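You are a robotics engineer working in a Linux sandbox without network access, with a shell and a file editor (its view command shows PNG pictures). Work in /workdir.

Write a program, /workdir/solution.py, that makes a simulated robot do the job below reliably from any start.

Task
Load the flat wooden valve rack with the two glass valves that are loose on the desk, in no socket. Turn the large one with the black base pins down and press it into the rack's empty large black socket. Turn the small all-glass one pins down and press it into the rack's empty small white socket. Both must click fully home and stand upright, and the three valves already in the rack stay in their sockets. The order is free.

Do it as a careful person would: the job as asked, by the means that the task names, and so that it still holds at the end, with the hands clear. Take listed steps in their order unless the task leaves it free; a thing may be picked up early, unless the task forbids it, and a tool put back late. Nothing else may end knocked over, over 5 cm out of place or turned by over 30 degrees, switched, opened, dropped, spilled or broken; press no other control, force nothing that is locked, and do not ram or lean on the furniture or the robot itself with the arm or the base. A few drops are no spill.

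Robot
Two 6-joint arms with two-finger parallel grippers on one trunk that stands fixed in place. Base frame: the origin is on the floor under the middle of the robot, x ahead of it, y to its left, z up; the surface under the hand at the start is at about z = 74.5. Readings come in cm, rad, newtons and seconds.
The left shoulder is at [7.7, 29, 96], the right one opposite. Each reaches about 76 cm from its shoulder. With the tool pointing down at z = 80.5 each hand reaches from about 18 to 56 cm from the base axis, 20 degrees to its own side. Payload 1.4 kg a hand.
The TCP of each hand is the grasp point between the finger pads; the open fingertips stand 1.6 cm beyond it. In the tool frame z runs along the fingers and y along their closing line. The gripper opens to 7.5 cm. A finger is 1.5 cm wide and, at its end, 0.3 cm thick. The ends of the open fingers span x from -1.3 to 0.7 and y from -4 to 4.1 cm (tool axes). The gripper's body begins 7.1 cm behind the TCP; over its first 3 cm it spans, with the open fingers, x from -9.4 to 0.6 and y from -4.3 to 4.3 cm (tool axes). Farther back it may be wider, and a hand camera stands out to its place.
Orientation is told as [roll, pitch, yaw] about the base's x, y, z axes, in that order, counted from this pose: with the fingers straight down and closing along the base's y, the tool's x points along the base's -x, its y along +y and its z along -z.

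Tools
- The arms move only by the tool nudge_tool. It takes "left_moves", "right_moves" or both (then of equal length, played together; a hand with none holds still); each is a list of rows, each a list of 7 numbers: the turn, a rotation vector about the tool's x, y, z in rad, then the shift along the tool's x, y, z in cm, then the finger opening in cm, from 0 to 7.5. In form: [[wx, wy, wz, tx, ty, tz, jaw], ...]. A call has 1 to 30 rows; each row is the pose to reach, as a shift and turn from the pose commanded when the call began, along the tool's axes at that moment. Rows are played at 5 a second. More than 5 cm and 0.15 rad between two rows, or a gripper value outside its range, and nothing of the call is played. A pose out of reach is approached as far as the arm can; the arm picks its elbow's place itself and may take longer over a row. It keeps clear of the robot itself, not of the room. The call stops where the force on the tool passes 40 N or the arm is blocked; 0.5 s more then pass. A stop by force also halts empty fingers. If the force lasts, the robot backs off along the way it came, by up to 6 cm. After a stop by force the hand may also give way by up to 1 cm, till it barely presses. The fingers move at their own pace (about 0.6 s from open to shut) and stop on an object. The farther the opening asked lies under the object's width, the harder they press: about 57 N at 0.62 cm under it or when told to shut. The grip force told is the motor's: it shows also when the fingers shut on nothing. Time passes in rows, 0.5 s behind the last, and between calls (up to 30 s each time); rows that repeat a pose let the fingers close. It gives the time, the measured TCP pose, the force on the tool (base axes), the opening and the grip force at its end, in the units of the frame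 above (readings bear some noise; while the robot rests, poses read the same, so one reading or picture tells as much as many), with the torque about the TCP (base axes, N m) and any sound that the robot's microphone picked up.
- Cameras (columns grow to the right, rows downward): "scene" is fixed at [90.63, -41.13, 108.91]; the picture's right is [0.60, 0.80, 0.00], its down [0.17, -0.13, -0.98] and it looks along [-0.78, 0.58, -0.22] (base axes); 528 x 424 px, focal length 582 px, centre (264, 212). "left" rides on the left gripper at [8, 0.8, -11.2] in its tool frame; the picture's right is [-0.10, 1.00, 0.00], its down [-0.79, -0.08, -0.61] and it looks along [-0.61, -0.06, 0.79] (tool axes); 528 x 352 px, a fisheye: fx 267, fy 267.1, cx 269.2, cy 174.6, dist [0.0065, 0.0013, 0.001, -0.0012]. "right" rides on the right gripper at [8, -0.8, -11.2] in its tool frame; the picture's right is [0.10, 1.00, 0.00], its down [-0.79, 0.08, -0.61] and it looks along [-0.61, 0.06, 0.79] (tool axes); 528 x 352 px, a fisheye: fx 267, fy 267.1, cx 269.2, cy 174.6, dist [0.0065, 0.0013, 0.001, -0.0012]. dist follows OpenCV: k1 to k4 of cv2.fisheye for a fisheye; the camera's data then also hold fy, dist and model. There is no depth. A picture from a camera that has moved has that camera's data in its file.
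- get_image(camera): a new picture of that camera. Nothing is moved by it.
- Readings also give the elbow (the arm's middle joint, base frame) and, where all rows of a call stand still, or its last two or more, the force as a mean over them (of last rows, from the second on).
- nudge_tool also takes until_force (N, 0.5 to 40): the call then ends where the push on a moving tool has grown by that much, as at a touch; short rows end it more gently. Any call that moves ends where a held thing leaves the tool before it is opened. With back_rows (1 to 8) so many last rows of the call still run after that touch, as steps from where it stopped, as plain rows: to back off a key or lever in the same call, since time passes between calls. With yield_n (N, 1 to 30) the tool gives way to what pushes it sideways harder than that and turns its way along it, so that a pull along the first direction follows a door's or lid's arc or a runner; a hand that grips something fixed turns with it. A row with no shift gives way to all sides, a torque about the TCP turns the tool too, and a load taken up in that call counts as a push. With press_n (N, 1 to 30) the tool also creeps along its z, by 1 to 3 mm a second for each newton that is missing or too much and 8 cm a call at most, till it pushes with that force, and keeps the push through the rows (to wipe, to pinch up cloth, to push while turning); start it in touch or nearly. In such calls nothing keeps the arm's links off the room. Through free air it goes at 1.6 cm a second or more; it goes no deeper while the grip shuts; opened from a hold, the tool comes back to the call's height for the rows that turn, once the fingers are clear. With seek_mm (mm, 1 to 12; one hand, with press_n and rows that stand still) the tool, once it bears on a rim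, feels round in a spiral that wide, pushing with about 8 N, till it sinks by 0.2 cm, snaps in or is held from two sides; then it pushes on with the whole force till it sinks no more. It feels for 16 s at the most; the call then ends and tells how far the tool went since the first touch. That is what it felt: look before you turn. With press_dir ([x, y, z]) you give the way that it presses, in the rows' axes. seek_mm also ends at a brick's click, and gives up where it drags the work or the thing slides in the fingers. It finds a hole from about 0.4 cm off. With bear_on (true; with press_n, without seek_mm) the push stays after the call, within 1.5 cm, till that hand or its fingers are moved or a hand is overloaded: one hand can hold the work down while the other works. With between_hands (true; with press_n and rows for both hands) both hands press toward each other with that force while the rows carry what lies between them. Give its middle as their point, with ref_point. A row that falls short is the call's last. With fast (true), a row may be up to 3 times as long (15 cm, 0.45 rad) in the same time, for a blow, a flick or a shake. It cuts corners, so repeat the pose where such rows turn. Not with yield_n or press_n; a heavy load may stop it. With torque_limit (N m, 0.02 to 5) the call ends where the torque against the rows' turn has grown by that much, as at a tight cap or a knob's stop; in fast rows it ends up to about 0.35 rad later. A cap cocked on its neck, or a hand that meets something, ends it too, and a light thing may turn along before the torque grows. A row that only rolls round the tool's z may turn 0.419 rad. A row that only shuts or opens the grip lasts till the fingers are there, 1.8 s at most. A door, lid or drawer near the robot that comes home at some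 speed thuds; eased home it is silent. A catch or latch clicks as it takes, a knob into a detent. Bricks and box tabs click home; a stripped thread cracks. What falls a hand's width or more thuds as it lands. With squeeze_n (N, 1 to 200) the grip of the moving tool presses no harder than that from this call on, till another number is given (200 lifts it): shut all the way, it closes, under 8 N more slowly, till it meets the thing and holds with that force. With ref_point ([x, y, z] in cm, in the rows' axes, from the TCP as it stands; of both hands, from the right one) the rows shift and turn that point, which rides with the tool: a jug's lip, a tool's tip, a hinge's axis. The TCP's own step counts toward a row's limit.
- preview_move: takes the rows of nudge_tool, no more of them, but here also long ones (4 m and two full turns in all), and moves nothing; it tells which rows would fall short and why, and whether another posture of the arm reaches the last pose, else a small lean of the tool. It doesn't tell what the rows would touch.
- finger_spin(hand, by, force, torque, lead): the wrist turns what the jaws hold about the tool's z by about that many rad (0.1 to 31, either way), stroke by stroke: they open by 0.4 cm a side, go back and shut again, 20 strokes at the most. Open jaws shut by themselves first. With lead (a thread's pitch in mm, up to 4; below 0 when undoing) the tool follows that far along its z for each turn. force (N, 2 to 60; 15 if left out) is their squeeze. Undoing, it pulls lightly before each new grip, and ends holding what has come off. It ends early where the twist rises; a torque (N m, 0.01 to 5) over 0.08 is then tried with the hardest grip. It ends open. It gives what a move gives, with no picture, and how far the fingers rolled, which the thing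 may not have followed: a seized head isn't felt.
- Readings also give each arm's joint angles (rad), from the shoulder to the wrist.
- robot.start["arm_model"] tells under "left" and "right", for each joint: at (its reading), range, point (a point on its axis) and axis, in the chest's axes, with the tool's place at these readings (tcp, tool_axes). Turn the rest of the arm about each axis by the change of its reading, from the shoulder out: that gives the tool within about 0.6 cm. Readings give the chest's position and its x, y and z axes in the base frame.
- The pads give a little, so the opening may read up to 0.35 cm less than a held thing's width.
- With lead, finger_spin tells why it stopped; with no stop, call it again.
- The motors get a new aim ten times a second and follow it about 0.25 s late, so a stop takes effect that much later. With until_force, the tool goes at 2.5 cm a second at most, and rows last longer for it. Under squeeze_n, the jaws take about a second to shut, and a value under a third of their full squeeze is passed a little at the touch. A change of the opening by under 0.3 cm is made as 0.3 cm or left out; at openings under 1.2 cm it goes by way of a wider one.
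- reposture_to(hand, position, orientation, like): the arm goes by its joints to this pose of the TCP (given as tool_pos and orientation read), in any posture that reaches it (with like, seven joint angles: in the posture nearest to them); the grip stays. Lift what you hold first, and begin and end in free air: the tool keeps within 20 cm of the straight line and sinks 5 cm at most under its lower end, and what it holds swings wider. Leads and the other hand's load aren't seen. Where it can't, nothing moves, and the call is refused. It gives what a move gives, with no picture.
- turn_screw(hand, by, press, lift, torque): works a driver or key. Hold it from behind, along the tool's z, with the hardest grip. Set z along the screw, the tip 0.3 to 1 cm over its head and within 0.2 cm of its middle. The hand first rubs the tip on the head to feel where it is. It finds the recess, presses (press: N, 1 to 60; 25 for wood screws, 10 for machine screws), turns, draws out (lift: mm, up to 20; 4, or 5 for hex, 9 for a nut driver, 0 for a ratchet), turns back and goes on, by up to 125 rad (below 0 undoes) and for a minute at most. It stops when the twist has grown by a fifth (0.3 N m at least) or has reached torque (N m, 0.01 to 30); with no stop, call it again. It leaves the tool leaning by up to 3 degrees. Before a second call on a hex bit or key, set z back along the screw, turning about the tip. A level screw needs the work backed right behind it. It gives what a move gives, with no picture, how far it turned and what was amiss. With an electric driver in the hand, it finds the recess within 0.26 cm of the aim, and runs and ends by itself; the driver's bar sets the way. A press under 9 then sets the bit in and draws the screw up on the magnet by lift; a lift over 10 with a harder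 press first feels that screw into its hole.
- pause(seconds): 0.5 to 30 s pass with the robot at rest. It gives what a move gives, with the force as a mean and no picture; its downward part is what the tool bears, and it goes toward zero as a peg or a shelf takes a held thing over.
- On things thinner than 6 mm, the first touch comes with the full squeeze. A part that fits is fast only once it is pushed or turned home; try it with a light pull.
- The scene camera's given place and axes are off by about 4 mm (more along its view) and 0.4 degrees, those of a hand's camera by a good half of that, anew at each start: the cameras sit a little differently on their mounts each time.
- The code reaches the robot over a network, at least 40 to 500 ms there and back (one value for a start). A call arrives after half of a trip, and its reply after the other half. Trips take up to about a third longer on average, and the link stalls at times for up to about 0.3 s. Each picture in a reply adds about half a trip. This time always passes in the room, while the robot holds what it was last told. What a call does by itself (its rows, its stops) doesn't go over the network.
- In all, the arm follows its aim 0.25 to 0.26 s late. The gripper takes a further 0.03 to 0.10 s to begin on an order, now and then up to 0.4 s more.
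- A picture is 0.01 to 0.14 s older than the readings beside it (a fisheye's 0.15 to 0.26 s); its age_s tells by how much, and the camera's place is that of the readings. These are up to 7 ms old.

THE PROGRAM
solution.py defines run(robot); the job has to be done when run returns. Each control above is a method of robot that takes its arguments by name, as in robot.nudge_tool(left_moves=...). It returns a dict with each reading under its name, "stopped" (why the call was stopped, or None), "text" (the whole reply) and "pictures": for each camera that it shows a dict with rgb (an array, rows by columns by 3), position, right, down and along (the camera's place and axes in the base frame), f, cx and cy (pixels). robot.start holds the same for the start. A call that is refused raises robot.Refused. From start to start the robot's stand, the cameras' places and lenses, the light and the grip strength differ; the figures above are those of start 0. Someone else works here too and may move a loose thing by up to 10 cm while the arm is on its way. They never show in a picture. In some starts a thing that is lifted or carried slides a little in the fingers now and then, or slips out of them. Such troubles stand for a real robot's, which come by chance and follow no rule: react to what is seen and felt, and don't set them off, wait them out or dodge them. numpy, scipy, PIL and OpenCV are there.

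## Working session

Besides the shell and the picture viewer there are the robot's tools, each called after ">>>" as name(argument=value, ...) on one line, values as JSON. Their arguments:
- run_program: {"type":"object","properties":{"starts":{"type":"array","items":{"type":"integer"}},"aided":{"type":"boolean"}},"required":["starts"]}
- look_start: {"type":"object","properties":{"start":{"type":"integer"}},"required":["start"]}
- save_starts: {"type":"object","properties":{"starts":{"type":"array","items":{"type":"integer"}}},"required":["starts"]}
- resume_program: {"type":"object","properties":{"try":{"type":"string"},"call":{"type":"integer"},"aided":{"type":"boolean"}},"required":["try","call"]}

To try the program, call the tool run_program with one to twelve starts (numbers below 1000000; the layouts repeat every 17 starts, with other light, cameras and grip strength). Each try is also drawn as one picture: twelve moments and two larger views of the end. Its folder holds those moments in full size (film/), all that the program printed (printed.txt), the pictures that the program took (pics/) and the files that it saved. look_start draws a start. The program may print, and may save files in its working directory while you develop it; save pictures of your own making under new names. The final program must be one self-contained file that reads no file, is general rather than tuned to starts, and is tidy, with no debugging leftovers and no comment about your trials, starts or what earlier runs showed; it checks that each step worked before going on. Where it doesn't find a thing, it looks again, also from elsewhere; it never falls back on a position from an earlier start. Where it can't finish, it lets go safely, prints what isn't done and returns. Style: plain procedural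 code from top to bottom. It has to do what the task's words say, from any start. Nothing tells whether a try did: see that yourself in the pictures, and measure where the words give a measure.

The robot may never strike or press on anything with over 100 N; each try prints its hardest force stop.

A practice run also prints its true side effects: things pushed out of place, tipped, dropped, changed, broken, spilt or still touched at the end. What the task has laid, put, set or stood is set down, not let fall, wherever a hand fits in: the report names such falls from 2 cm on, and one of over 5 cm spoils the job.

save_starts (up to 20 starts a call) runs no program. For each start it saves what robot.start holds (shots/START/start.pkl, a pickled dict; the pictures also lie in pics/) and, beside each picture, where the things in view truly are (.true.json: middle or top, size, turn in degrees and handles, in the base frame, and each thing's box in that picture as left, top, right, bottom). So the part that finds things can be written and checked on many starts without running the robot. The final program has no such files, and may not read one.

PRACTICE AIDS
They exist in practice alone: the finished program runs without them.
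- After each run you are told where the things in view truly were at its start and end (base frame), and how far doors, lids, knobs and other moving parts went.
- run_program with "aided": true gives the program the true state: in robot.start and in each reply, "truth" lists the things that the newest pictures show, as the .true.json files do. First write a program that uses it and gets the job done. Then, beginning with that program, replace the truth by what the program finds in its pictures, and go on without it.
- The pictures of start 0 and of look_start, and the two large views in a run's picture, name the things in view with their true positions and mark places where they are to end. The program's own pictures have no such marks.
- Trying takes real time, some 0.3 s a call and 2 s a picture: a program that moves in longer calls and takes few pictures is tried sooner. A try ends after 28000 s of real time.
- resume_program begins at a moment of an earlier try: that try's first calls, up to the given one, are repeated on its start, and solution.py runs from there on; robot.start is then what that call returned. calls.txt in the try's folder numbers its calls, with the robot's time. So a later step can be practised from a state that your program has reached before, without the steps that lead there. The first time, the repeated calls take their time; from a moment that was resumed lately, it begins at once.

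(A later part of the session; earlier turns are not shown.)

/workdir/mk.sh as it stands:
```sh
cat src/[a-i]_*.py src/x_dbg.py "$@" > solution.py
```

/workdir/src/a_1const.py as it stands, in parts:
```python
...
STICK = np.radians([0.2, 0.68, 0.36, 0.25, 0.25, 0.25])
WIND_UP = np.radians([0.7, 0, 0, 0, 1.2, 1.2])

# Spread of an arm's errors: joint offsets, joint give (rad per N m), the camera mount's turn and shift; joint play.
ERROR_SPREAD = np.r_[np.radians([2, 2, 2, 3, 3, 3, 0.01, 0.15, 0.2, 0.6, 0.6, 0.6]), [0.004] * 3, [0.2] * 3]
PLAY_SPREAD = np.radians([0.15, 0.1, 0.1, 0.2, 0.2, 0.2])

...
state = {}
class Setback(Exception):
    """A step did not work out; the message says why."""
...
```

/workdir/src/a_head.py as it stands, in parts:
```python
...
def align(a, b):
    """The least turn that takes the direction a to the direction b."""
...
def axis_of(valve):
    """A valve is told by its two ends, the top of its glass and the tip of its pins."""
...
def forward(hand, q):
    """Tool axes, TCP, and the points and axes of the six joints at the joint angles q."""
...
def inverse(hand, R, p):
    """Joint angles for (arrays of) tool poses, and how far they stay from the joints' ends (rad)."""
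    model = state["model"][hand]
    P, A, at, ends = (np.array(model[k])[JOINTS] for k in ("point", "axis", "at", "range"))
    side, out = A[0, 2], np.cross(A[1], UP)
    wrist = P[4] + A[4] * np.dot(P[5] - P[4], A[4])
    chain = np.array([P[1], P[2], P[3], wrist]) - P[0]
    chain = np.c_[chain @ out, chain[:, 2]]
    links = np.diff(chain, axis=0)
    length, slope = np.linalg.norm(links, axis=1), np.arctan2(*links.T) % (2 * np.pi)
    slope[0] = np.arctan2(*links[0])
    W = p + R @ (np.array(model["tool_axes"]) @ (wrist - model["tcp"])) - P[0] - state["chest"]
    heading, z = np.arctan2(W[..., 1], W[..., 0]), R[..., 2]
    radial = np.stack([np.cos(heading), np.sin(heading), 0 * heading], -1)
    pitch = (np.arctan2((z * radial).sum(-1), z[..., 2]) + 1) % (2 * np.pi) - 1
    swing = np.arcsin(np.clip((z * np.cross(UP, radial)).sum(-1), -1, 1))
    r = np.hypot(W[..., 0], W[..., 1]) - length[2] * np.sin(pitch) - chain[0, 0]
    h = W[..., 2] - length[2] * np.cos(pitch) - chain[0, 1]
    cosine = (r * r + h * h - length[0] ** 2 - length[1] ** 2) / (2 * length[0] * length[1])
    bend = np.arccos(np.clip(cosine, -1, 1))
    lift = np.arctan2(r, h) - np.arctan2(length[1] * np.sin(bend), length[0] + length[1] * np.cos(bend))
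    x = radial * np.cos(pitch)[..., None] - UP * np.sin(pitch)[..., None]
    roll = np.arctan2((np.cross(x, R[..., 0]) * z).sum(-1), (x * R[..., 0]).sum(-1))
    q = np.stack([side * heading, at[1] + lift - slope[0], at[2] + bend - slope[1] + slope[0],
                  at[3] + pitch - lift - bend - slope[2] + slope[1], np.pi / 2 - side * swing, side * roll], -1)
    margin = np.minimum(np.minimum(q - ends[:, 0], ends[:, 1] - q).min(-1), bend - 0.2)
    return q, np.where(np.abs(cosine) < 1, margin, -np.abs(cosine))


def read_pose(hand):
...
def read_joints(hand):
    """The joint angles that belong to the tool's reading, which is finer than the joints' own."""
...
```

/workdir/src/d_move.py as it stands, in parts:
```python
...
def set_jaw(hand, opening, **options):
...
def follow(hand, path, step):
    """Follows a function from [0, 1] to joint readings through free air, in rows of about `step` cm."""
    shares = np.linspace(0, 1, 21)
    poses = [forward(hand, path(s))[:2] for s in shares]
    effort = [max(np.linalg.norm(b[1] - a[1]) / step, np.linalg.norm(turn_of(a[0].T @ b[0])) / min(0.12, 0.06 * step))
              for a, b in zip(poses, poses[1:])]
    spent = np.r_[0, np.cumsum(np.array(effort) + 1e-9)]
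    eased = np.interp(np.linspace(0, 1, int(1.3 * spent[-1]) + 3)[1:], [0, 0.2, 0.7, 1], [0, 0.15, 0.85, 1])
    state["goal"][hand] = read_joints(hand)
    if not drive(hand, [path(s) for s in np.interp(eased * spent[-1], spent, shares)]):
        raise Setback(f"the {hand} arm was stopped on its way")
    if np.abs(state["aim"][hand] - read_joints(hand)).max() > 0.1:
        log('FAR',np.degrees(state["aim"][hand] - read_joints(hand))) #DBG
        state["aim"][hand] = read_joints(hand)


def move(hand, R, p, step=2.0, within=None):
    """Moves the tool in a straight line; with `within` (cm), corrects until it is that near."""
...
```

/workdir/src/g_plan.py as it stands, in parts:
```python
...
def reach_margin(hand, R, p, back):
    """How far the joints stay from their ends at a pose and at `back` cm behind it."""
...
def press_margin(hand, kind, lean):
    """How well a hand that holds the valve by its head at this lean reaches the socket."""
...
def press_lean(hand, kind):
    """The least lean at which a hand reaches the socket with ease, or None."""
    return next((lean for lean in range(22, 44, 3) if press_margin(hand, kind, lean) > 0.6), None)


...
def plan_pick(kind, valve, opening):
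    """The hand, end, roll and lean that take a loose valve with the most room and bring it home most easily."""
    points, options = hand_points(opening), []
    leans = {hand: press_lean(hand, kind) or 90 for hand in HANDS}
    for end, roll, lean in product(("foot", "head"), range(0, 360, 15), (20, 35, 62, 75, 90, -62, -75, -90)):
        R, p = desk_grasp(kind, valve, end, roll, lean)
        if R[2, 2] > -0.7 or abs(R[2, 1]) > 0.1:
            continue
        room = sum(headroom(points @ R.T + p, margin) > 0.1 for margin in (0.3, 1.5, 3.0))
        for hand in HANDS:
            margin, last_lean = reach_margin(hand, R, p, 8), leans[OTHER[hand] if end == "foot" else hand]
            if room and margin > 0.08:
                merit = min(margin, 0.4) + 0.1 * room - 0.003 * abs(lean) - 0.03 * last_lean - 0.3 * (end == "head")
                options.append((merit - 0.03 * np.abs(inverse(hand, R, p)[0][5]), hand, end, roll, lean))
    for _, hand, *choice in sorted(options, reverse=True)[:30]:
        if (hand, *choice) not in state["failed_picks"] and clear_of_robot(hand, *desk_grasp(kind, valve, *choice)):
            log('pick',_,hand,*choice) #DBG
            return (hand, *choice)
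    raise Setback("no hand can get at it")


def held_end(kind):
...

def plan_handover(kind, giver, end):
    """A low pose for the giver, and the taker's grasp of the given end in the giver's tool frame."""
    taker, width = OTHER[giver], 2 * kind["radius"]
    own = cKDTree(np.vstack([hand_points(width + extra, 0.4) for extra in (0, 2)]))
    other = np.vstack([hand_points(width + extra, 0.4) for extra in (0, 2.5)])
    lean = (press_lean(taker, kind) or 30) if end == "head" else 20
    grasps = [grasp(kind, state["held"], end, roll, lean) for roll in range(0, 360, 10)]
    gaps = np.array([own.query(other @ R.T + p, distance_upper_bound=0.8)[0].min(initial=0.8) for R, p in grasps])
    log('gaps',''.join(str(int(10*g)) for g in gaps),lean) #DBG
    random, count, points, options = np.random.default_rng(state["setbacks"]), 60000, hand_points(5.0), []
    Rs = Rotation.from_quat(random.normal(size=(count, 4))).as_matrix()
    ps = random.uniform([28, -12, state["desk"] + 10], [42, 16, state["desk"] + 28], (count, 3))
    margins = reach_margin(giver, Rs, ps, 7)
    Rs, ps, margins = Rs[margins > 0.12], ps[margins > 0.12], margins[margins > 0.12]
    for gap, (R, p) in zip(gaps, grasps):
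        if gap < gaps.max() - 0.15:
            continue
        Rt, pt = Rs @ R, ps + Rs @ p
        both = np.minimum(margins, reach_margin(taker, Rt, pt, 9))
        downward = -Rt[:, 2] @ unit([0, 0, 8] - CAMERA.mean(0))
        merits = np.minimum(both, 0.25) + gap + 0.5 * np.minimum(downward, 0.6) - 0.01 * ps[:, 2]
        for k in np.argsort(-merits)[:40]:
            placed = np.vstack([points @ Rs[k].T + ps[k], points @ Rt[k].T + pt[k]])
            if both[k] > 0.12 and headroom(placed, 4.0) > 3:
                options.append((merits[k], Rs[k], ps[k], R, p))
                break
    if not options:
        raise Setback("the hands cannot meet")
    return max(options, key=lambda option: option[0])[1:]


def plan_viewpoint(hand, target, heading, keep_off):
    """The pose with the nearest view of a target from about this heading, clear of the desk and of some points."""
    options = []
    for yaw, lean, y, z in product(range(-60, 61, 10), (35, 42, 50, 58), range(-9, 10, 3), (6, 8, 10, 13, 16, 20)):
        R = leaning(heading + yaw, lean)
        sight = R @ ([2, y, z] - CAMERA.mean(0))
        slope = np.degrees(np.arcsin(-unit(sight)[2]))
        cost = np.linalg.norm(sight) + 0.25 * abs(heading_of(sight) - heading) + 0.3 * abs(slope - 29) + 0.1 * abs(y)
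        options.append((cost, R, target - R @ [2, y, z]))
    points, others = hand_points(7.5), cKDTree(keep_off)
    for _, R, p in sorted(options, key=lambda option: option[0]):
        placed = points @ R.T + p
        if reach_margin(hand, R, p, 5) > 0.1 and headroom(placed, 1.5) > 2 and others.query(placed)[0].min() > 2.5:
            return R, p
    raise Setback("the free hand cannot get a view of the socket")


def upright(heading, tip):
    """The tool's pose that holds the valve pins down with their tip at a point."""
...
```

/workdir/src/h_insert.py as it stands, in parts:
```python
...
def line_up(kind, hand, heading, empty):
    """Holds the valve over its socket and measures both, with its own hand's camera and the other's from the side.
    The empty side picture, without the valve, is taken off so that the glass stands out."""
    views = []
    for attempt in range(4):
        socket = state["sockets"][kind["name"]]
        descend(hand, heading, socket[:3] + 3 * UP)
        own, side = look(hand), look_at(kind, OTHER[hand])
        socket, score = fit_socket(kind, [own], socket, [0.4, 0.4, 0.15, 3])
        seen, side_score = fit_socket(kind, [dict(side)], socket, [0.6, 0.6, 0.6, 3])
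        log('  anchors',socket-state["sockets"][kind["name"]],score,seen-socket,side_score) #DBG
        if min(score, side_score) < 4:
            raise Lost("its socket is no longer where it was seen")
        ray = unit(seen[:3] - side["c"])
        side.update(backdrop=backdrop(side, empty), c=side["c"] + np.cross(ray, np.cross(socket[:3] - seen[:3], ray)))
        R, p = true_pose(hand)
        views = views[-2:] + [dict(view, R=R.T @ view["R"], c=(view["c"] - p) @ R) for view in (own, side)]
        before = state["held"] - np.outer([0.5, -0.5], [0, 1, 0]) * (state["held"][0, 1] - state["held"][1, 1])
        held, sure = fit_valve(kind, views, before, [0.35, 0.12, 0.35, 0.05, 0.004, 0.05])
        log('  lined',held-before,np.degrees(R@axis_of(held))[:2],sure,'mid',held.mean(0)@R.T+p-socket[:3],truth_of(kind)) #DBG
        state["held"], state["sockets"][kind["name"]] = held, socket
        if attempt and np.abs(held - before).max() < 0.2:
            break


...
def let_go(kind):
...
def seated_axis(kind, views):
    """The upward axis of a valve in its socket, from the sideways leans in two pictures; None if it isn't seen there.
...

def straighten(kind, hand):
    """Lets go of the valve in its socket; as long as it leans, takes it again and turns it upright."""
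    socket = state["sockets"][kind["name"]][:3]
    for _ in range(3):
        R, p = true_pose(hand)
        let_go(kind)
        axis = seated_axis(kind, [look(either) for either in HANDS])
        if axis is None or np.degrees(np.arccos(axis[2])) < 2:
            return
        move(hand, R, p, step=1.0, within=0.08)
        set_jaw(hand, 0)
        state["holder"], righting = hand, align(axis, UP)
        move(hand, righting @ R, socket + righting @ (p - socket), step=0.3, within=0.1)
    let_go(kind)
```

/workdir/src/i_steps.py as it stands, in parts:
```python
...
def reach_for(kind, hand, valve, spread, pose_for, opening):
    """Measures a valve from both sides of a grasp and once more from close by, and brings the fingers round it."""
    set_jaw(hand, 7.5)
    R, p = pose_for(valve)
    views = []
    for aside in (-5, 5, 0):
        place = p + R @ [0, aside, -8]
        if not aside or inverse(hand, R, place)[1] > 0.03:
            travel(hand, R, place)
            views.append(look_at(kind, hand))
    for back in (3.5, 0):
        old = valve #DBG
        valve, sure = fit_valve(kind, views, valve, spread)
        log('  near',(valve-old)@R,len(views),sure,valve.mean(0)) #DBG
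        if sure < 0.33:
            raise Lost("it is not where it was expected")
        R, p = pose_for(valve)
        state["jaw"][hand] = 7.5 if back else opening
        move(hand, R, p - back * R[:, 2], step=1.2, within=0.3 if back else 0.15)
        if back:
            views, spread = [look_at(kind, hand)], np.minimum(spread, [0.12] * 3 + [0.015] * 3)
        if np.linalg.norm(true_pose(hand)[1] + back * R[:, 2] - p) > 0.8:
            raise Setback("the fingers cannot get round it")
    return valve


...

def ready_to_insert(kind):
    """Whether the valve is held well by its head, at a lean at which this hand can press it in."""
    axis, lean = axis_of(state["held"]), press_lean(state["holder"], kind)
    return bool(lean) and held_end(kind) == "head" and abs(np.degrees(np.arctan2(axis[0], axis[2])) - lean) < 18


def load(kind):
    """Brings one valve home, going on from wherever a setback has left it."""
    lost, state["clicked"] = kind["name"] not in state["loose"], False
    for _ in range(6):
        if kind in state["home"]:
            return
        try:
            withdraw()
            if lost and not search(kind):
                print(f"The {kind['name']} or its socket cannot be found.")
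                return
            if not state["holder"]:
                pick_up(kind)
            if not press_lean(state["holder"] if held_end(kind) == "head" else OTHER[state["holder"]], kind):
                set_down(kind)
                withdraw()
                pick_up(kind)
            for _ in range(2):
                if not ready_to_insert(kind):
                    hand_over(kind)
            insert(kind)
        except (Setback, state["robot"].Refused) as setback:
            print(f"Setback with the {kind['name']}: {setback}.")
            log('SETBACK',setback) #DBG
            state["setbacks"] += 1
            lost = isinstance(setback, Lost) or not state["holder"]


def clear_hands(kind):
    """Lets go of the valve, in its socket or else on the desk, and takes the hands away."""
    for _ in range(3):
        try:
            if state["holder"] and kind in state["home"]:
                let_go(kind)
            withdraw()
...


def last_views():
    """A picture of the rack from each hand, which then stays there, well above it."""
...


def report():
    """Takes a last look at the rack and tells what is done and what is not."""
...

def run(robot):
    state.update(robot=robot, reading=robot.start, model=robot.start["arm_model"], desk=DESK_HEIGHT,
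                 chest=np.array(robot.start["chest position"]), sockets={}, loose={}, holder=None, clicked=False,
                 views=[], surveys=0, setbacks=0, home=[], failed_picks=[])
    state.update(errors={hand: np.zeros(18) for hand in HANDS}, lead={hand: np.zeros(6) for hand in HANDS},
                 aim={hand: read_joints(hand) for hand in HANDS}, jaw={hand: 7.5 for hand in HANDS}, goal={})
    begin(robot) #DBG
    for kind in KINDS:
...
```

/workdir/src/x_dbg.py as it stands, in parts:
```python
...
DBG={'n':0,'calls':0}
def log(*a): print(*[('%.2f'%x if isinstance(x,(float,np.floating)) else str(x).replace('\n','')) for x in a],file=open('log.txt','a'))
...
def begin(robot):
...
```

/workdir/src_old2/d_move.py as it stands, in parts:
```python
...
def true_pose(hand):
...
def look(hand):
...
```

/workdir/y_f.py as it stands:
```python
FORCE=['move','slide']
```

```bash
cd /workdir; sh mk.sh; cat > p47.py <<'E'
import pickle,sys,numpy as np,glob
np.set_printoptions(precision=2,suppress=True,linewidth=170)
import solution as S
for d in sorted(glob.glob(sys.argv[1])):
    try:f=open(d+'/moves.pkl','rb')
    except: continue
    st=pickle.load(open(d+'/start.pkl','rb'))
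    S.state.update(model=st['arm_model'],chest=np.array(st['chest position']))
    D={'left':[],'right':[]}
    while True:
        try:h,o,aims,r=pickle.load(f)
        except EOFError:break
        S.state['reading']=r
        if r[h+'_tool_pos'][0]>50 and r[h+'_tool_pos'][2]<87 or np.allclose(aims[0],aims[-1]): continue
        D[h].append(np.degrees(aims[-1]-S.read_joints(h)))
    for h in D:
        E=np.array(D[h]);print(d[5:],h[0],len(E),'min',E.min(0),'5%',np.percentile(E,7,axis=0),'95%',np.percentile(E,93,axis=0),'max',E.max(0))
q=S.read_joints('left');R,p=S.read_pose('left')
m=S.state['model']['left']
import inspect
E
python p47.py 'runs/034*'; python - <<'E'
import pickle,numpy as np
import solution as S
st=pickle.load(open('/workdir/runs/034_start4/start.pkl','rb'))
S.state.update(model=st['arm_model'],chest=np.array(st['chest position']))
for e in (30,40,46,50,56,60):
    q=np.radians([27,50,e,50,85,0]);print(e,S.inverse('left',*S.forward('left',q)[:2])[1])
E
```

```text
034_start3 l 42 min [-0.5  -1.15 -1.65 -1.01 -0.79 -0.65] 5% [-0.34 -0.9  -0.94 -0.7  -0.62 -0.52] 95% [0.34 0.82 0.46 0.78 0.43 0.55] max [0.39 1.28 0.97 1.08 0.61 0.74]
034_start3 r 61 min [-0.55 -1.11 -1.14 -1.42 -0.64 -0.56] 5% [-0.37 -1.04 -0.73 -1.11 -0.52 -0.39] 95% [0.29 1.01 0.68 0.53 0.57 0.69] max [0.44 1.13 0.85 0.72 0.7  1.34]
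034_start4 l 46 min [-1.42 -2.64 -0.64 -8.74 -1.01 -2.42] 5% [-0.31 -1.39 -0.62 -2.68 -0.51 -0.71] 95% [0.88 0.61 2.33 0.65 0.72 6.17] max [1.6  0.81 4.06 2.8  2.   6.73]
034_start4 r 66 min [-0.73 -1.25 -1.11 -2.08 -0.7  -0.82] 5% [-0.34 -1.09 -0.8  -1.54 -0.53 -0.51] 95% [0.29 1.06 0.95 0.54 0.38 0.49] max [0.34 1.27 1.29 0.72 0.71 0.63]
034_start5 l 67 min [-0.62 -1.53 -0.75 -0.99 -0.85 -1.17] 5% [-0.4  -1.14 -0.63 -0.71 -0.47 -0.54] 95% [0.26 1.01 0.61 0.35 0.39 0.38] max [0.43 1.15 1.04 0.89 0.6  0.53]
034_start5 r 39 min [-0.49 -1.28 -0.98 -1.18 -0.87 -0.66] 5% [-0.39 -0.94 -0.7  -0.48 -0.55 -0.51] 95% [0.26 0.68 0.42 0.43 0.45 0.36] max [0.34 0.78 0.74 0.71 0.65 0.58]
034_start6 l 47 min [-0.59 -1.32 -1.69 -1.12 -0.65 -1.56] 5% [-0.27 -0.86 -0.9  -0.63 -0.4  -0.53] 95% [0.36 0.84 0.52 0.56 0.41 0.34] max [0.4  1.29 0.78 1.72 0.59 0.71]
034_start6 r 61 min [-0.55 -1.43 -1.18 -1.64 -0.9  -1.71] 5% [-0.33 -1.04 -0.75 -1.4  -0.5  -0.59] 95% [0.17 1.23 0.75 0.65 0.51 0.46] max [0.23 1.37 0.87 1.34 0.65 0.79]
30 0.08332296485871582
40 0.2577365026529057
46 0.3624197622381406
50 0.4322151600356902
56 0.5369143640630372
60 0.6067166701076245
```

```bash
cd /workdir; for d in runs/02[5-9]* runs/03[0-4]*; do [ -f $d/log.txt ] && grep -B1 FAR $d/log.txt | grep '^#' | grep -v "out of reach" | cut -c1-200 | sed "s|^|$d |"; done | head -30; grep -h -o "out of reach.*" runs/0[23]*/log.txt | sed 's/[0-9.]\+/N/g' | cut -c1-200 | sort | uniq -c | sort -rn | head
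```

```text
runs/026_start0 #229 l t=461 [53.98 -6.17 85.45] F [-4.4, 4.0, 0.4] j 1.92  ([53.4, -5.9, 83.9], 3) stops so far: 1
runs/026_start0 #231 l t=464 [53.92 -5.93 84.84] F [1.3, -0.9, -0.2] j 1.92  ([53.3, -5.8, 83.5], 3) stops so far: 1
runs/026_start0 #232 l t=466 [53.83 -6.03 85.6 ] F [0.6, -0.3, -0.4] j 1.92  ([53.3, -5.7, 84.2], 3) stops so far: 1
runs/030_start14 #404 r t=989 [ 46.89 -32.86  81.39] F [-6.5, 9.2, 14.3] j 7.38  ([33.5, -5.6, 75.5], 90)
runs/030_start14 #407 r t=994 [ 46.8  -33.5   80.82] F [-19.2, 10.8, 24.2] j 7.30  ([33.5, -5.6, 75.5], 90)
runs/030_start14 #503 r t=1238 [ 51.07 -33.38  82.26] F [1.6, 3.6, 8.3] j 7.50  ([35.0, 0.0, 75.5], 90) stops so far: 1, the hardest at 42 N
runs/030_start14 #507 r t=1247 [ 29.79 -37.18  99.37] F [6.1, -0.8, 2.6] j 7.50  ([35.0, 0.0, 75.5], 90) stops so far: 1, the hardest at 42 N
runs/034_start4 #181 l t=408 [28.7  14.49 90.58] F [-2.1, 2.2, 1.1] j 4.56  ([30.6, 11.4, 90.7], 100)
runs/034_start4 #183 l t=410 [28.84 14.58 90.37] F [-0.9, 3.0, -3.8] j 4.56  ([30.5, 11.4, 90.7], 100)
runs/034_start4 #194 l t=438 [53.77  6.07 85.91] F [-11.5, 6.0, -0.4] j 1.94  ([51.5, 5.9, 80.6], 15)
     76 out of reach, approached as far as the arm can: row N (row N: the arm would meet the robot's body; short by N cm and N rad)
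      8 out of reach, approached as far as the arm can: row N (row N: the arm would meet the other arm; short by N cm and N rad) stops so far: N
      3 out of reach, approached as far as the arm can: row N (row N: joint N at its end (N is at the shoulder); short by N cm and N rad)
      1 out of reach, approached as far as the arm can: row N (row N: the arm is stretched; short by N cm and N rad) stops so far: N
```

```bash
cd /workdir; cp -r src src_old6; python - <<'E'
import re
def sub(f,a,b):
    s=open(f).read();assert s.count(a)==1,(f,a,s.count(a));open(f,'w').write(s.replace(a,b))
sub('src/a_head.py','''    margin = np.minimum(np.minimum(q - ends[:, 0], ends[:, 1] - q).min(-1), bend - 0.2)
    return q,''','''    gaps = np.minimum(q - ends[:, 0], ends[:, 1] - q)
    gaps[..., [3, 5]] *= np.cos(swing)[..., None]
    margin = np.minimum(gaps.min(-1), bend - LEAST_BEND)
    return q,''')
sub('src/a_1const.py','''WIND_UP = np.radians([0.7, 0, 0, 0, 1.2, 1.2])
''','''WIND_UP = np.radians([0.7, 0, 0, 0, 1.2, 1.2])

# The elbow is kept bent by this much (rad): a stretched arm cannot be placed well.
LEAST_BEND = 0.45
''')
sub('src/g_plan.py','press_margin(hand, kind, lean) > 0.6)','press_margin(hand, kind, lean) > 0.35)')
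sub('src/d_move.py','''    if np.abs(state["aim"][hand] - read_joints(hand)).max() > 0.1:
        log('FAR',np.degrees(state["aim"][hand] - read_joints(hand))) #DBG
        state["aim"][hand] = read_joints(hand)
''','''    log('      res',hand[0],np.degrees(read_joints(hand) - state["goal"][hand])) #DBG
    state["aim"][hand] = state["aim"][hand] + 0.2 * (read_joints(hand) - state["goal"][hand])
''')
sub('src/d_move.py','''    """Follows a function from [0, 1] to joint readings through free air, in rows of about `step` cm."""''',
'''    """Follows a function from [0, 1] to joint readings through free air, in rows of about `step` cm.
    The motors' aim is only known from the rows sent, so a part of each miss is put down to its drift."""''')
# ready_to_insert moves to the planning section
s=open('src/i_steps.py').read()
a=s.index('def ready_to_insert');b=s.index('def load(')
s=s[:a]+s[b:]
a=s.index('def last_views');b=s.index('def run(')
s=s[:a]+'''def report(kind):
    lean = state["leans"].get(kind["name"])
    if kind not in state["home"]:
        print(f"Not done: the {kind['name']} is not in its socket.")
    elif lean is None:
        print(f"The {kind['name']} clicked home, but was not seen after letting go.")
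    else:
        print(f"The {kind['name']} clicked home and stands {lean:.0f} degrees off upright.")


'''+s[b:]
s=s.replace('''            clear_hands(kind)
    report()
''','''            clear_hands(kind)
        report(kind)
''').replace('home=[], failed_picks=[])','home=[], leans={}, failed_picks=[])')
open('src/i_steps.py','w').write(s)
sub('src/g_plan.py','''def plan_handover(''','''def ready_to_insert(kind):
    """Whether the valve is held by its head, at a lean at which this hand can press it in."""
    hand, axis = state["holder"], axis_of(state["held"])
    lean = np.degrees(np.arctan2(axis[0], axis[2]))
    return held_end(kind) == "head" and 4 < lean < 52 and press_margin(hand, kind, lean) > 0


def plan_handover(''')
sub('src/h_insert.py','''        if attempt and np.abs(held - before).max() < 0.2:''','''        if not ready_to_insert(kind):
            raise Setback("it has turned in the fingers")
        if attempt and np.abs(held - before).max() < 0.2:''')
s=open('src/h_insert.py').read()
a=s.index('def straighten')
s=s[:a]+'''def straighten(kind, hand):
    """Lets go of the valve in its socket; as long as it leans, takes it again and turns it upright."""
    socket = state["sockets"][kind["name"]][:3]
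    for tries_left in (3, 2, 1, 0):
        R, p = true_pose(hand)
        let_go(kind)
        axis = seated_axis(kind, [look(either) for either in HANDS])
        lean = state["leans"][kind["name"]] = None if axis is None else np.degrees(np.arccos(axis[2]))
        if lean is None or lean < 2 or not tries_left:
            return
        move(hand, R, p, step=1.0, within=0.08)
        set_jaw(hand, 0)
        state["holder"], righting = hand, align(axis, UP)
        move(hand, righting @ R, socket + righting @ (p - socket), step=0.3, within=0.1)


'''
open('src/h_insert.py','w').write(s)
E
sh mk.sh; cat > p48.py <<'E'
import pickle,sys,numpy as np,glob
np.set_printoptions(precision=2,suppress=True,linewidth=170)
import solution as S
S.log=lambda *a:None
for d in sorted(glob.glob('runs/034*')):
    st=pickle.load(open(d+'/start.pkl','rb'))
    for f in sorted(glob.glob(d+'/s*_reach_for.pkl')):
        D=pickle.load(open(f,'rb'));s=D['state']
        if not s['holder'] or s.get('_',0): continue
        key=(d,tuple(s['held'].ravel().round(3)))
        if key in globals().setdefault('seen',set()): continue
        seen.add(key)
        S.state.clear();S.state.update(s);S.state.update(model=st['arm_model'],reading=D['read'])
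        kind=S.LARGE if s['kind']['dark'] else S.SMALL;g=s['holder'];t=S.OTHER[g]
        Rg,pg,R,p=S.plan_handover(kind,g,'head')
        qg,mg=S.inverse(g,Rg,pg);qt,mt=S.inverse(t,Rg@R,pg+Rg@p)
        print(d[5:],kind['name'][:5],g[0],pg,np.degrees(qg).round(),'%.2f'%mg,np.degrees(qt).round(),'%.2f'%mt,[S.press_lean(h,kind) for h in S.HANDS],np.array([S.press_margin(t,kind,l) for l in (5,10,15,20,25,30,40,50)]))
E
python p48.py
```

```text
034_start3 large r [41.58 11.02 90.68] [ 36.  44. 117. -58.  58. 102.] 0.23 [ -4.  30. 127.  -7.  21.  81.] 0.23 [28, 40] [-1.4  -1.24 -1.07 -0.03  0.26  0.47  0.79  1.04]
034_start3 small l [36.18 13.19 88.28] [ -1.  32. 126.  19.  21.  77.] 0.26 [ 42.  39. 135. -69.  71. 107.] 0.18 [40, 25] [-1.33 -1.17 -1.    0.11  0.36  0.55  0.85  1.09]
034_start4 large r [36.04 12.34 98.61] [ 39.  35. 121. -67.  50.  97.] 0.28 [ -7.  -2. 142.   6.  25.  90.] 0.21 [22, None] [-0.15  0.18  0.4   0.57  0.73  0.87  1.12  0.95]
034_start4 small r [36.04 12.34 98.61] [ 39.  35. 121. -67.  50.  97.] 0.28 [ -5.   2. 132.  29.  28.  93.] 0.21 [25, 37] [-1.25 -1.08 -0.05  0.25  0.46  0.63  0.92  1.15]
034_start5 large r [35.61 13.48 91.23] [ 40.  45. 117. -62.  48. 100.] 0.24 [-11.  22. 138.  11.  17.  76.] 0.22 [22, 43] [-1.1  -0.12  0.2   0.42  0.6   0.75  1.02  1.05]
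034_start5 small l [41.34  0.24 95.98] [ 24.  27. 140. -73.  57.  92.] 0.22 [ 15.  29. 108.  13.  27.  95.] 0.18 [31, 28] [-1.39 -1.22 -1.05  0.02  0.3   0.5   0.81  1.05]
034_start6 large r [36.04 12.34 98.67] [ 39.  35. 121. -67.  50.  97.] 0.28 [ -7.  -6. 143.   7.  29.  91.] 0.23 [25, 43] [-1.29 -1.12 -0.19  0.18  0.4   0.58  0.88  1.12]Traceback (most recent call last):
  File "/workdir/p48.py", line 15, in <module>
    Rg,pg,R,p=S.plan_handover(kind,g,'head')
              ~~~~~~~~~~~~~~~^^^^^^^^^^^^^^^
  File "/workdir/solution.py", line 901, in plan_handover
    raise Setback("the hands cannot meet")
solution.Setback: the hands cannot meet
```

```bash
cd /workdir; python - <<'E'
def sub(f,a,b):
    s=open(f).read();assert s.count(a)==1,(f,a,s.count(a));open(f,'w').write(s.replace(a,b))
sub('src/a_head.py','''    gaps = np.minimum(q - ends[:, 0], ends[:, 1] - q)
    gaps[..., [3, 5]] *= np.cos(swing)[..., None]
''','''    gaps = np.minimum(q - ends[:, 0], ends[:, 1] - q) - END_GAP
    gaps[..., [3, 5]] *= np.cos(swing)[..., None]
''')
sub('src/a_head.py','''    """Joint angles for (arrays of) tool poses, and how far they stay from the joints' ends (rad)."""''','''    """Joint angles for (arrays of) tool poses, and how far the tool can still turn before a joint is at its end."""''')
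sub('src/a_1const.py','''# The elbow is kept bent by this much (rad): a stretched arm cannot be placed well.
LEAST_BEND = 0.45''','''# How far the joints keep off their ends, and how far the elbow is kept bent, as a stretched arm strays (rad).
END_GAP, LEAST_BEND = 0.07, 0.5''')
sub('src/g_plan.py','press_margin(hand, kind, lean) > 0.35)','press_margin(hand, kind, lean) > 0.3)')
sub('src/g_plan.py','press_margin(hand, kind, lean) > 0\n','press_margin(hand, kind, lean) > -0.05\n')
sub('src/g_plan.py','if room and margin > 0.08:','if room and margin > 0.02:')
sub('src/g_plan.py','merit = min(margin, 0.4)','merit = min(margin, 0.33)')
sub('src/g_plan.py','Rs[margins > 0.12], ps[margins > 0.12], margins[margins > 0.12]','Rs[margins > 0.03], ps[margins > 0.03], margins[margins > 0.03]')
sub('src/g_plan.py','np.minimum(both, 0.25) + gap','2 * np.minimum(both, 0.15) + gap')
sub('src/g_plan.py','both[k] > 0.12','both[k] > 0.03')
sub('src/g_plan.py','reach_margin(hand, R, p, 5) > 0.1 and','reach_margin(hand, R, p, 5) > 0.04 and')
sub('src/i_steps.py','inverse(hand, R, place)[1] > 0.03','inverse(hand, R, place)[1] > 0')
E
sh mk.sh; sed -i "s/S.log=lambda \*a:None/S.log=lambda *a:print('   ',*a)/; s/,\[S.press_lean.*$/)/" p48.py; python p48.py
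```

```text
    gaps 888888888888888888888888888888888888 28
034_start3 large r [41.58 11.02 90.68] [ 36.  44. 117. -58.  58. 102.] 0.17 [ -4.  31. 121.  10.  22.  79.] 0.23
    gaps 862323545788865532323556888754532326 25
034_start3 small l [38.57 -3.13 87.86] [ 30.  38. 138. -67.  58. 111.] 0.05 [ 10.  40. 111.  33.  22. 102.] 0.08
    gaps 888888888888888888888888888888888888 22
034_start4 large r [36.04 12.34 98.61] [ 39.  35. 121. -67.  50.  97.] 0.23 [ -7.  -2. 142.   6.  25.  90.] 0.18
    gaps 532344457788755432323455788775444323 25
034_start4 small r [31.27 15.67 86.07] [ 44.  54. 114. -72.  44.  76.] 0.15 [-16.  34. 165. -50.  20. 105.] 0.05
    gaps 888888888888888888888888888888888888 22
034_start5 large r [35.61 13.48 91.23] [ 40.  45. 117. -62.  48. 100.] 0.18 [-11.  22. 138.  11.  17.  76.] 0.20
    gaps 632013224557753221112235775542231023 28
034_start5 small l [35.44 -6.18 95.75] [ 36.  21. 138. -54.  59.  99.] 0.23 [  6.  15. 131.  13.  22. 101.] 0.09
    gaps 888888888888888888888888888888888888 25
034_start6 large r [31.27 15.67 86.12] [ 44.  54. 114. -72.  44.  76.] 0.15 [-18.  31. 163. -33.  19. 102.] 0.07
    gaps 110101010235311101010111353201010101 28
034_start6 small l [38.57 -3.13 87.66] [ 30.  38. 138. -67.  58. 111.] 0.05 [ 12.  40. 110.  31.  25. 106.] 0.06
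```

```bash
cd /workdir; python - <<'E'
def sub(f,a,b):
    s=open(f).read();assert s.count(a)==1,(f,a,s.count(a));open(f,'w').write(s.replace(a,b))
sub('src/g_plan.py','''    margins = reach_margin(giver, Rs, ps, 7)
    Rs, ps, margins = Rs[margins > 0.03], ps[margins > 0.03], margins[margins > 0.03]
''','''    reached = reach_margin(giver, Rs, ps, 7) > 0.03
    Rs, ps = Rs[reached], ps[reached]
''')
sub('src/g_plan.py','both = np.minimum(margins, reach_margin(taker, Rt, pt, 9))','margins = reach_margin(taker, Rt, pt, 9)')
sub('src/g_plan.py','2 * np.minimum(both, 0.15) + gap','2 * np.minimum(margins, 0.15) + gap')
sub('src/g_plan.py','both[k] > 0.03','margins[k] > 0.03')
sub('src/g_plan.py','60000, hand_points','200000, hand_points')
E
sh mk.sh; time python p48.py
```

```text
    gaps 888888888888888888888888888888888888 28
034_start3 large r [36.81 15.4  86.61] [ 40.  53. 107. -50.  45. 110.] 0.05 [-13.  27. 153. -36.  26.  93.] 0.16
    gaps 862323545788865532323556888754532326 25
034_start3 small l [34.82 14.34 88.51] [ -3.  40. 120.  51.  18.  78.] 0.18 [ 42.  34. 130. -51.  64. 104.] 0.16
    gaps 888888888888888888888888888888888888 22
034_start4 large r [36.94 12.66 95.12] [ 38.  42. 116. -63.  44. 109.] 0.06 [ -7.   3. 147.  -9.  28.  92.] 0.18
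    gaps 532344457788755432323455788775444323 25
034_start4 small r [36.81 15.4  86.36] [ 40.  54. 107. -51.  45. 110.] 0.05 [-12.  34. 132.  22.  22.  88.] 0.17
    gaps 888888888888888888888888888888888888 22
034_start5 large r [28.66 15.72 87.47] [ 47.  47. 119. -70.  42.  49.] 0.17 [-22.  40. 147.  27.  12.  59.] 0.11
    gaps 632013224557753221112235775542231023 28
034_start5 small l [38.38 -7.75 89.31] [ 36.  37. 130. -61.  62.  95.] 0.28 [  3.  35. 123.  10.  19.  90.] 0.14
    gaps 888888888888888888888888888888888888 25
034_start6 large r [33.09  9.39 90.25] [ 40.  36. 135. -67.  58. 105.] 0.13 [ -2.  21. 140.  14.  21.  91.] 0.15
    gaps 110101010235311101010111353201010101 28
034_start6 small l [35.14 15.08 89.84] [ -5.  31. 129.  32.  18.  88.] 0.14 [ 44.  34. 125. -47.  66. 103.] 0.17
real	0m7.076s
user	0m6.813s
sys	0m0.293s
```

```bash
cd /workdir; python - <<'E'
def sub(f,a,b):
    s=open(f).read();assert s.count(a)==1,(f,a,s.count(a));open(f,'w').write(s.replace(a,b))
sub('src/a_head.py','''    gaps = np.minimum(q - ends[:, 0], ends[:, 1] - q) - END_GAP
''','''    ends = ends + state["errors"][hand][:6, None]
    gaps = np.minimum(q - ends[:, 0], ends[:, 1] - q) - END_GAP
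''')
s=open('src/i_steps.py').read()
a=s.index('    state.update(robot=robot');b=s.index('    begin(robot)')
s=s[:a]+'''    state.update(robot=robot, reading=robot.start, model=robot.start["arm_model"], desk=DESK_HEIGHT,
                 chest=np.array(robot.start["chest position"]), errors={hand: np.zeros(18) for hand in HANDS},
                 sockets={}, loose={}, holder=None, clicked=False, home=[], leans={}, views=[], surveys=0, setbacks=0,
                 failed_picks=[], goal={}, lead={hand: np.zeros(6) for hand in HANDS}, jaw={hand: 7.5 for hand in HANDS})
    state["aim"] = {hand: read_joints(hand) for hand in HANDS}
'''+s[b:]
open('src/i_steps.py','w').write(s)
E
sh mk.sh; sed -i "s/'%.2f'%mt)/'%.2f'%mt,np.degrees(s['errors'][t][:6]).round(1))/" p48.py; python p48.py; echo "FORCE=['drop','drop2']" > y_f.py; sh mk.sh y_drop.py y_f.py
```

```text
    gaps 888888888888888888888888888888888888 28
034_start3 large r [36.81 15.4  86.61] [ 40.  53. 107. -50.  45. 110.] 0.04 [-13.  27. 153. -36.  26.  93.] 0.18 [-1.3 -0.3  0.5 -0.4 -1.7  3. ]
    gaps 862323545788865532323556888754532326 25
034_start3 small l [34.82 14.34 88.51] [ -3.  40. 120.  51.  18.  78.] 0.18 [ 42.  34. 130. -51.  64. 104.] 0.14 [ 0.  -1.   0.6 -2.3 -0.3 -0.9]
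    gaps 888888888888888888888888888888888888 22
034_start4 large r [35.88  8.24 94.81] [ 37.  35. 134. -75.  56. 103.] 0.14 [  1.  12. 138.  -3.  24.  87.] 0.17 [-1.5  1.5 -1.3  4.2  2.9 -2.6]
    gaps 532344457788755432323455788775444323 25
034_start4 small r [29.11 13.72 86.99] [ 50.  44. 133. -75.  68.  97.] 0.17 [-11.  35. 138.  33.  20.  58.] 0.19 [-1.5  1.5 -1.3  4.2  2.9 -2.6]
    gaps 888888888888888888888888888888888888 22
034_start5 large r [29.6  13.73 92.55] [ 44.  39. 123. -59.  43. 110.] 0.06 [-15.   2. 160.   1.  19.  87.] 0.13 [ 0.5  0.9  0.4  2.7  1.5 -4. ]
    gaps 632013224557753221112235775542231023 28
034_start5 small l [28.46 -8.27 87.26] [ 47.  34. 147. -71.  71. 104.] 0.10 [  3.  32. 141.  16.  18.  86.] 0.15 [-0.2  0.8  0.5  3.2 -0.4  1. ]
    gaps 888888888888888888888888888888888888 25
034_start6 large r [29.11 13.72 87.04] [ 50.  44. 133. -74.  68.  97.] 0.21 [-14.  31. 144.  20.  18.  59.] 0.21 [-3.   0.8 -0.2  1.9  0.1 -4.6]
    gaps 110101010235311101010111353201010101 28
034_start6 small l [35.14 15.08 89.84] [ -5.  31. 129.  32.  18.  88.] 0.11 [ 44.  34. 125. -47.  66. 103.] 0.20 [ 3.   0.2 -0.9 -3.6  0.8  2.2]
```

>>> run_program(starts=[7,8,9,10], aided=true)

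```text
start 7: the program ran to its end; ended at 857 s after 336 calls; force stops 0; side effects: none; picture: runs/038_start7/film.png
truly, at the start (base frame, cm): right octal rack socket middle [53.0, 15.0, 77.5], turned -90.0 degrees; right noval rack socket middle [53.5, 4.0, 77.1], turned -90.0 degrees; driver valve middle [38.0, -2.0, 77.3], turned -90.0 degrees; power valve middle [38.0, 12.0, 79.2], turned -90.0 degrees; blackened fuse middle [48.7, 6.5, 77.9], turned -90.0 degrees; dummy load middle [55.7, -24.0, 78.1], turned -90.0 degrees; spare preamp valve middle [53.5, 9.5, 79.8], turned -90.0 degrees; speaker plug middle [47.8, -32.0, 75.2], turned -177.0 degrees; paint brush middle [52.0, 54.0, 75.3], turned -82.0 degrees; amplifier plug middle [65.5, -12.8, 79.3], turned -90.0 degrees; valve rack middle [51.5, 15.0, 75.6], turned -90.0 degrees; bench outlet switch middle [65.9, -5.0, 78.4], turned to -12.0 degrees (shut -12.0, open 12.0); spare power valve middle [53.0, 27.0, 81.7], turned -90.0 degrees; lid middle [62.5, 46.0, 85.3], turned -80.0 degrees; glass beaker middle [58.0, 35.5, 80.0], turned -90.0 degrees; test button middle [66.7, 5.5, 82.2], slid to -0.0 (shut 0.0, open 0.2)
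truly, at the end (base frame, cm): right octal rack socket middle [53.0, 15.0, 77.5], turned -90.0 degrees; right noval rack socket middle [53.5, 4.0, 77.1], turned -90.0 degrees; speaker plug middle [47.8, -32.0, 75.2], turned -177.0 degrees; spare power valve middle [53.0, 27.0, 81.7], turned -90.0 degrees; spare rectifier valve middle [53.0, 21.0, 81.5], turned -90.0 degrees; dummy load middle [55.7, -24.0, 78.1], turned -90.0 degrees; speaker lead middle [52.4, -46.5, 74.8]; glass beaker middle [58.0, 35.5, 80.0], turned -90.0 degrees; power valve middle [53.0, 15.0, 81.7], turned -26.0 degrees; lid middle [62.5, 46.0, 85.3], turned -80.0 degrees; paint brush middle [52.0, 54.0, 75.3], turned -82.0 degrees; glass fuse middle [48.7, 11.0, 77.9], turned -90.0 degrees; valve rack middle [51.5, 15.0, 75.6], turned -90.0 degrees; amplifier cord middle [61.1, -47.8, 76.8]; alcohol bottle middle [62.5, 46.0, 80.1], turned -80.0 degrees; spare preamp valve middle [53.5, 9.5, 79.8], turned -90.0 degrees
truly, parts that move: bench outlet switch turns from -12 (shut) to 12 (open) degrees: -12 at the start, -12 to -12 on the way, -12 at the end; test button slides from 0 (shut) to 2 (open) mm: -0 at the start, -0 to -0 on the way, -0 at the end; valve type knob turns from -50 (shut) to 100 (open) degrees: -0 at the start, -0 to -0 on the way, -0 at the end; valve tester switch turns from -12 (shut) to 12 (open) degrees: -12 at the start, -12 to -12 on the way, -12 at the end
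Setback with the large valve: it slipped out of the fingers.
The large valve clicked home and stands 1 degrees off upright.
Setback with the small valve: it slipped out of the fingers.
The small valve clicked home and stands 2 degrees off upright.

start 8: the program ran to its end; ended at 674 s after 263 calls; force stops 0; side effects: power valve on the floor; picture: runs/038_start8/film.png
truly, at the start (base frame, cm): right octal rack socket middle [53.0, 10.0, 77.5], turned -90.0 degrees; right noval rack socket middle [53.5, -1.0, 77.1], turned -90.0 degrees; driver valve middle [38.0, -7.0, 77.3], turned -90.0 degrees; power valve middle [38.0, 7.0, 79.2], turned -90.0 degrees; glass fuse middle [48.7, 6.0, 77.9], turned -90.0 degrees; spare preamp valve middle [53.5, 4.5, 79.8], turned -90.0 degrees; paint brush middle [52.0, 49.0, 75.3], turned -82.0 degrees; valve rack middle [51.5, 10.0, 75.6], turned -90.0 degrees; spare rectifier valve middle [53.0, 16.0, 81.5], turned -90.0 degrees; lid middle [62.5, 41.0, 85.3], turned -80.0 degrees; dummy load middle [55.8, -29.0, 78.1], turned -90.0 degrees; spare power valve middle [53.0, 22.0, 81.7], turned -90.0 degrees; glass beaker middle [58.0, 30.5, 80.0], turned -90.0 degrees; speaker plug middle [47.8, -37.0, 75.2], turned -177.0 degrees; alcohol bottle middle [62.5, 41.0, 80.1], turned -80.0 degrees; amplifier plug middle [65.5, -17.8, 79.3], turned -90.0 degrees
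truly, at the end (base frame, cm): right octal rack socket middle [53.0, 10.0, 77.5], turned -90.0 degrees; right noval rack socket middle [53.5, -1.0, 77.1], turned -90.0 degrees; speaker plug middle [47.8, -37.0, 75.2], turned -177.0 degrees; spare power valve middle [53.0, 22.0, 81.7], turned -90.0 degrees; dummy load middle [55.8, -29.0, 78.1], turned -90.0 degrees; paint brush middle [52.0, 49.0, 75.3], turned -82.0 degrees; spare rectifier valve middle [53.0, 16.0, 81.5], turned -90.0 degrees; glass beaker middle [58.0, 30.5, 80.0], turned -90.0 degrees; lid middle [62.5, 41.0, 85.3], turned -80.0 degrees; speaker lead middle [52.4, -51.5, 74.8]; alcohol bottle middle [62.5, 41.0, 80.1], turned -80.0 degrees; valve rack middle [51.5, 10.0, 75.6], turned -90.0 degrees; glass fuse middle [48.7, 6.0, 77.9], turned -90.0 degrees; amplifier cord middle [61.1, -52.8, 76.8]; amplifier plug middle [65.5, -17.8, 79.3], turned -90.0 degrees; valve tester switch middle [66.4, 20.0, 82.3], turned to -12.0 degrees (shut -12.0, open 12.0)
truly, parts that move: valve type knob turns from -50 (shut) to 100 (open) degrees: -0 at the start, -0 to -0 on the way, -0 at the end; test button slides from 0 (shut) to 2 (open) mm: -0 at the start, -0 to -0 on the way, -0 at the end; valve tester switch turns from -12 (shut) to 12 (open) degrees: -12 at the start, -12 to -12 on the way, -12 at the end; bench outlet switch turns from -12 (shut) to 12 (open) degrees: -12 at the start, -12 to -12 on the way, -12 at the end
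Setback with the large valve: it slipped out of the fingers.
The large valve or its socket cannot be found.
Not done: the large valve is not in its socket.
Setback with the small valve: it slipped out of the fingers.
The small valve clicked home and stands 1 degrees off upright.

start 9: the program ran to its end; ended at 736 s after 328 calls; force stops 0; side effects: none; picture: runs/038_start9/film.png
truly, at the start (base frame, cm): right octal rack socket middle [53.0, 5.0, 77.5], turned -90.0 degrees; right noval rack socket middle [53.5, -6.0, 77.1], turned -90.0 degrees; power valve middle [38.0, 2.0, 79.2], turned -90.0 degrees; driver valve middle [38.0, -12.0, 77.3], turned -90.0 degrees; spare rectifier valve middle [53.0, 11.0, 81.5], turned -90.0 degrees; spare power valve middle [53.0, 17.0, 81.7], turned -90.0 degrees; glass fuse middle [48.7, 1.0, 77.9], turned -90.0 degrees; blackened fuse middle [48.7, -3.5, 77.9], turned -90.0 degrees; valve rack middle [51.5, 5.0, 75.6], turned -90.0 degrees; spare preamp valve middle [53.5, -0.5, 79.8], turned -90.0 degrees; dummy load middle [55.7, -34.0, 78.1], turned -90.0 degrees; speaker plug middle [47.8, -42.0, 75.2], turned -177.0 degrees; glass beaker middle [58.0, 25.5, 80.0], turned -90.0 degrees; amplifier plug middle [65.5, -22.8, 79.3], turned -90.0 degrees; valve type knob middle [66.1, 7.0, 82.9], turned to -0.0 degrees (shut -50.0, open 100.0); bench outlet switch middle [65.9, -15.0, 78.4], turned to -12.0 degrees (shut -12.0, open 12.0)
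truly, at the end (base frame, cm): right octal rack socket middle [53.0, 5.0, 77.5], turned -90.0 degrees; right noval rack socket middle [53.5, -6.0, 77.1], turned -90.0 degrees; speaker plug middle [47.8, -42.0, 75.2], turned -177.0 degrees; dummy load middle [55.7, -34.0, 78.1], turned -90.0 degrees; paint brush middle [52.0, 44.0, 75.3], turned -82.0 degrees; spare power valve middle [53.0, 17.0, 81.7], turned -90.0 degrees; lid middle [62.5, 36.0, 85.3], turned -80.0 degrees; glass beaker middle [58.0, 25.5, 80.0], turned -90.0 degrees; spare rectifier valve middle [53.0, 11.0, 81.5], turned -90.0 degrees; alcohol bottle middle [62.5, 36.0, 80.1], turned -80.0 degrees; speaker lead middle [52.4, -56.5, 74.8]; amplifier plug middle [65.5, -22.8, 79.3], turned -90.0 degrees; driver valve middle [53.6, -6.0, 79.8], turned -61.0 degrees; blackened fuse middle [48.7, -3.5, 77.9], turned -90.0 degrees; power valve middle [53.0, 5.0, 81.7], turned 31.0 degrees; amplifier cord middle [61.1, -57.8, 76.8]
truly, parts that move: valve type knob turns from -50 (shut) to 100 (open) degrees: -0 at the start, -0 to -0 on the way, -0 at the end; bench outlet switch turns from -12 (shut) to 12 (open) degrees: -12 at the start, -12 to -12 on the way, -12 at the end; valve tester switch turns from -12 (shut) to 12 (open) degrees: -12 at the start, -12 to -12 on the way, -12 at the end; test button slides from 0 (shut) to 2 (open) mm: -0 at the start, -0 to -0 on the way, -0 at the end
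Setback with the large valve: it slipped out of the fingers.
The large valve clicked home and stands 1 degrees off upright.
Setback with the small valve: it slipped out of the fingers.
The small valve clicked home and stands 1 degrees off upright.

start 10: the program ran to its end; ended at 606 s after 270 calls; force stops 0; side effects: none; picture: runs/038_start10/film.png
truly, at the start (base frame, cm): right octal rack socket middle [53.0, 15.0, 77.5], turned -90.0 degrees; right noval rack socket middle [53.5, 4.0, 77.1], turned -90.0 degrees; driver valve middle [38.0, -2.0, 77.3], turned -90.0 degrees; power valve middle [38.0, 12.0, 79.2], turned -90.0 degrees; blackened fuse middle [48.7, 6.5, 77.9], turned -90.0 degrees; dummy load middle [55.8, -24.0, 78.1], turned -90.0 degrees; glass fuse middle [48.7, 11.0, 77.9], turned -90.0 degrees; spare preamp valve middle [53.5, 9.5, 79.8], turned -90.0 degrees; speaker plug middle [47.8, -32.0, 75.2], turned -177.0 degrees; paint brush middle [52.0, 54.0, 75.3], turned -82.0 degrees; amplifier plug middle [65.5, -12.8, 79.3], turned -90.0 degrees; valve rack middle [51.5, 15.0, 75.6], turned -90.0 degrees; bench outlet switch middle [65.9, -5.0, 78.4], turned to -12.0 degrees (shut -12.0, open 12.0); spare power valve middle [53.0, 27.0, 81.7], turned -90.0 degrees; lid middle [62.5, 46.0, 85.3], turned -80.0 degrees; test button middle [66.7, 5.5, 82.2], slid to -0.0 (shut 0.0, open 0.2)
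truly, at the end (base frame, cm): right octal rack socket middle [53.0, 15.0, 77.5], turned -90.0 degrees; right noval rack socket middle [53.6, 4.0, 77.1], turned -90.0 degrees; speaker plug middle [47.8, -32.0, 75.2], turned -177.0 degrees; spare power valve middle [53.0, 27.0, 81.7], turned -90.0 degrees; spare rectifier valve middle [53.0, 21.0, 81.5], turned -90.0 degrees; dummy load middle [55.8, -24.0, 78.1], turned -90.0 degrees; speaker lead middle [52.4, -46.5, 74.8]; glass beaker middle [58.0, 35.5, 80.0], turned -90.0 degrees; power valve middle [53.0, 15.0, 81.7], turned 111.0 degrees; lid middle [62.5, 46.0, 85.3], turned -80.0 degrees; paint brush middle [52.0, 54.0, 75.3], turned -82.0 degrees; glass fuse middle [48.7, 11.0, 77.9], turned -90.0 degrees; valve rack middle [51.5, 15.0, 75.6], turned -90.0 degrees; alcohol bottle middle [62.5, 46.0, 80.1], turned -80.0 degrees; amplifier cord middle [61.1, -47.8, 76.8]; spare preamp valve middle [53.5, 9.5, 79.8], turned -90.0 degrees
truly, parts that move: bench outlet switch turns from -12 (shut) to 12 (open) degrees: -12 at the start, -12 to -12 on the way, -12 at the end; test button slides from 0 (shut) to 2 (open) mm: -0 at the start, -0 to -0 on the way, -0 at the end; valve type knob turns from -50 (shut) to 100 (open) degrees: -0 at the start, -0 to -0 on the way, -0 at the end; valve tester switch turns from -12 (shut) to 12 (open) degrees: -12 at the start, -12 to -12 on the way, -12 at the end
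Setback with the large valve: it slipped out of the fingers.
The large valve clicked home and stands 0 degrees off upright.
Setback with the small valve: it slipped out of the fingers.
The small valve clicked home and stands 1 degrees off upright.
```

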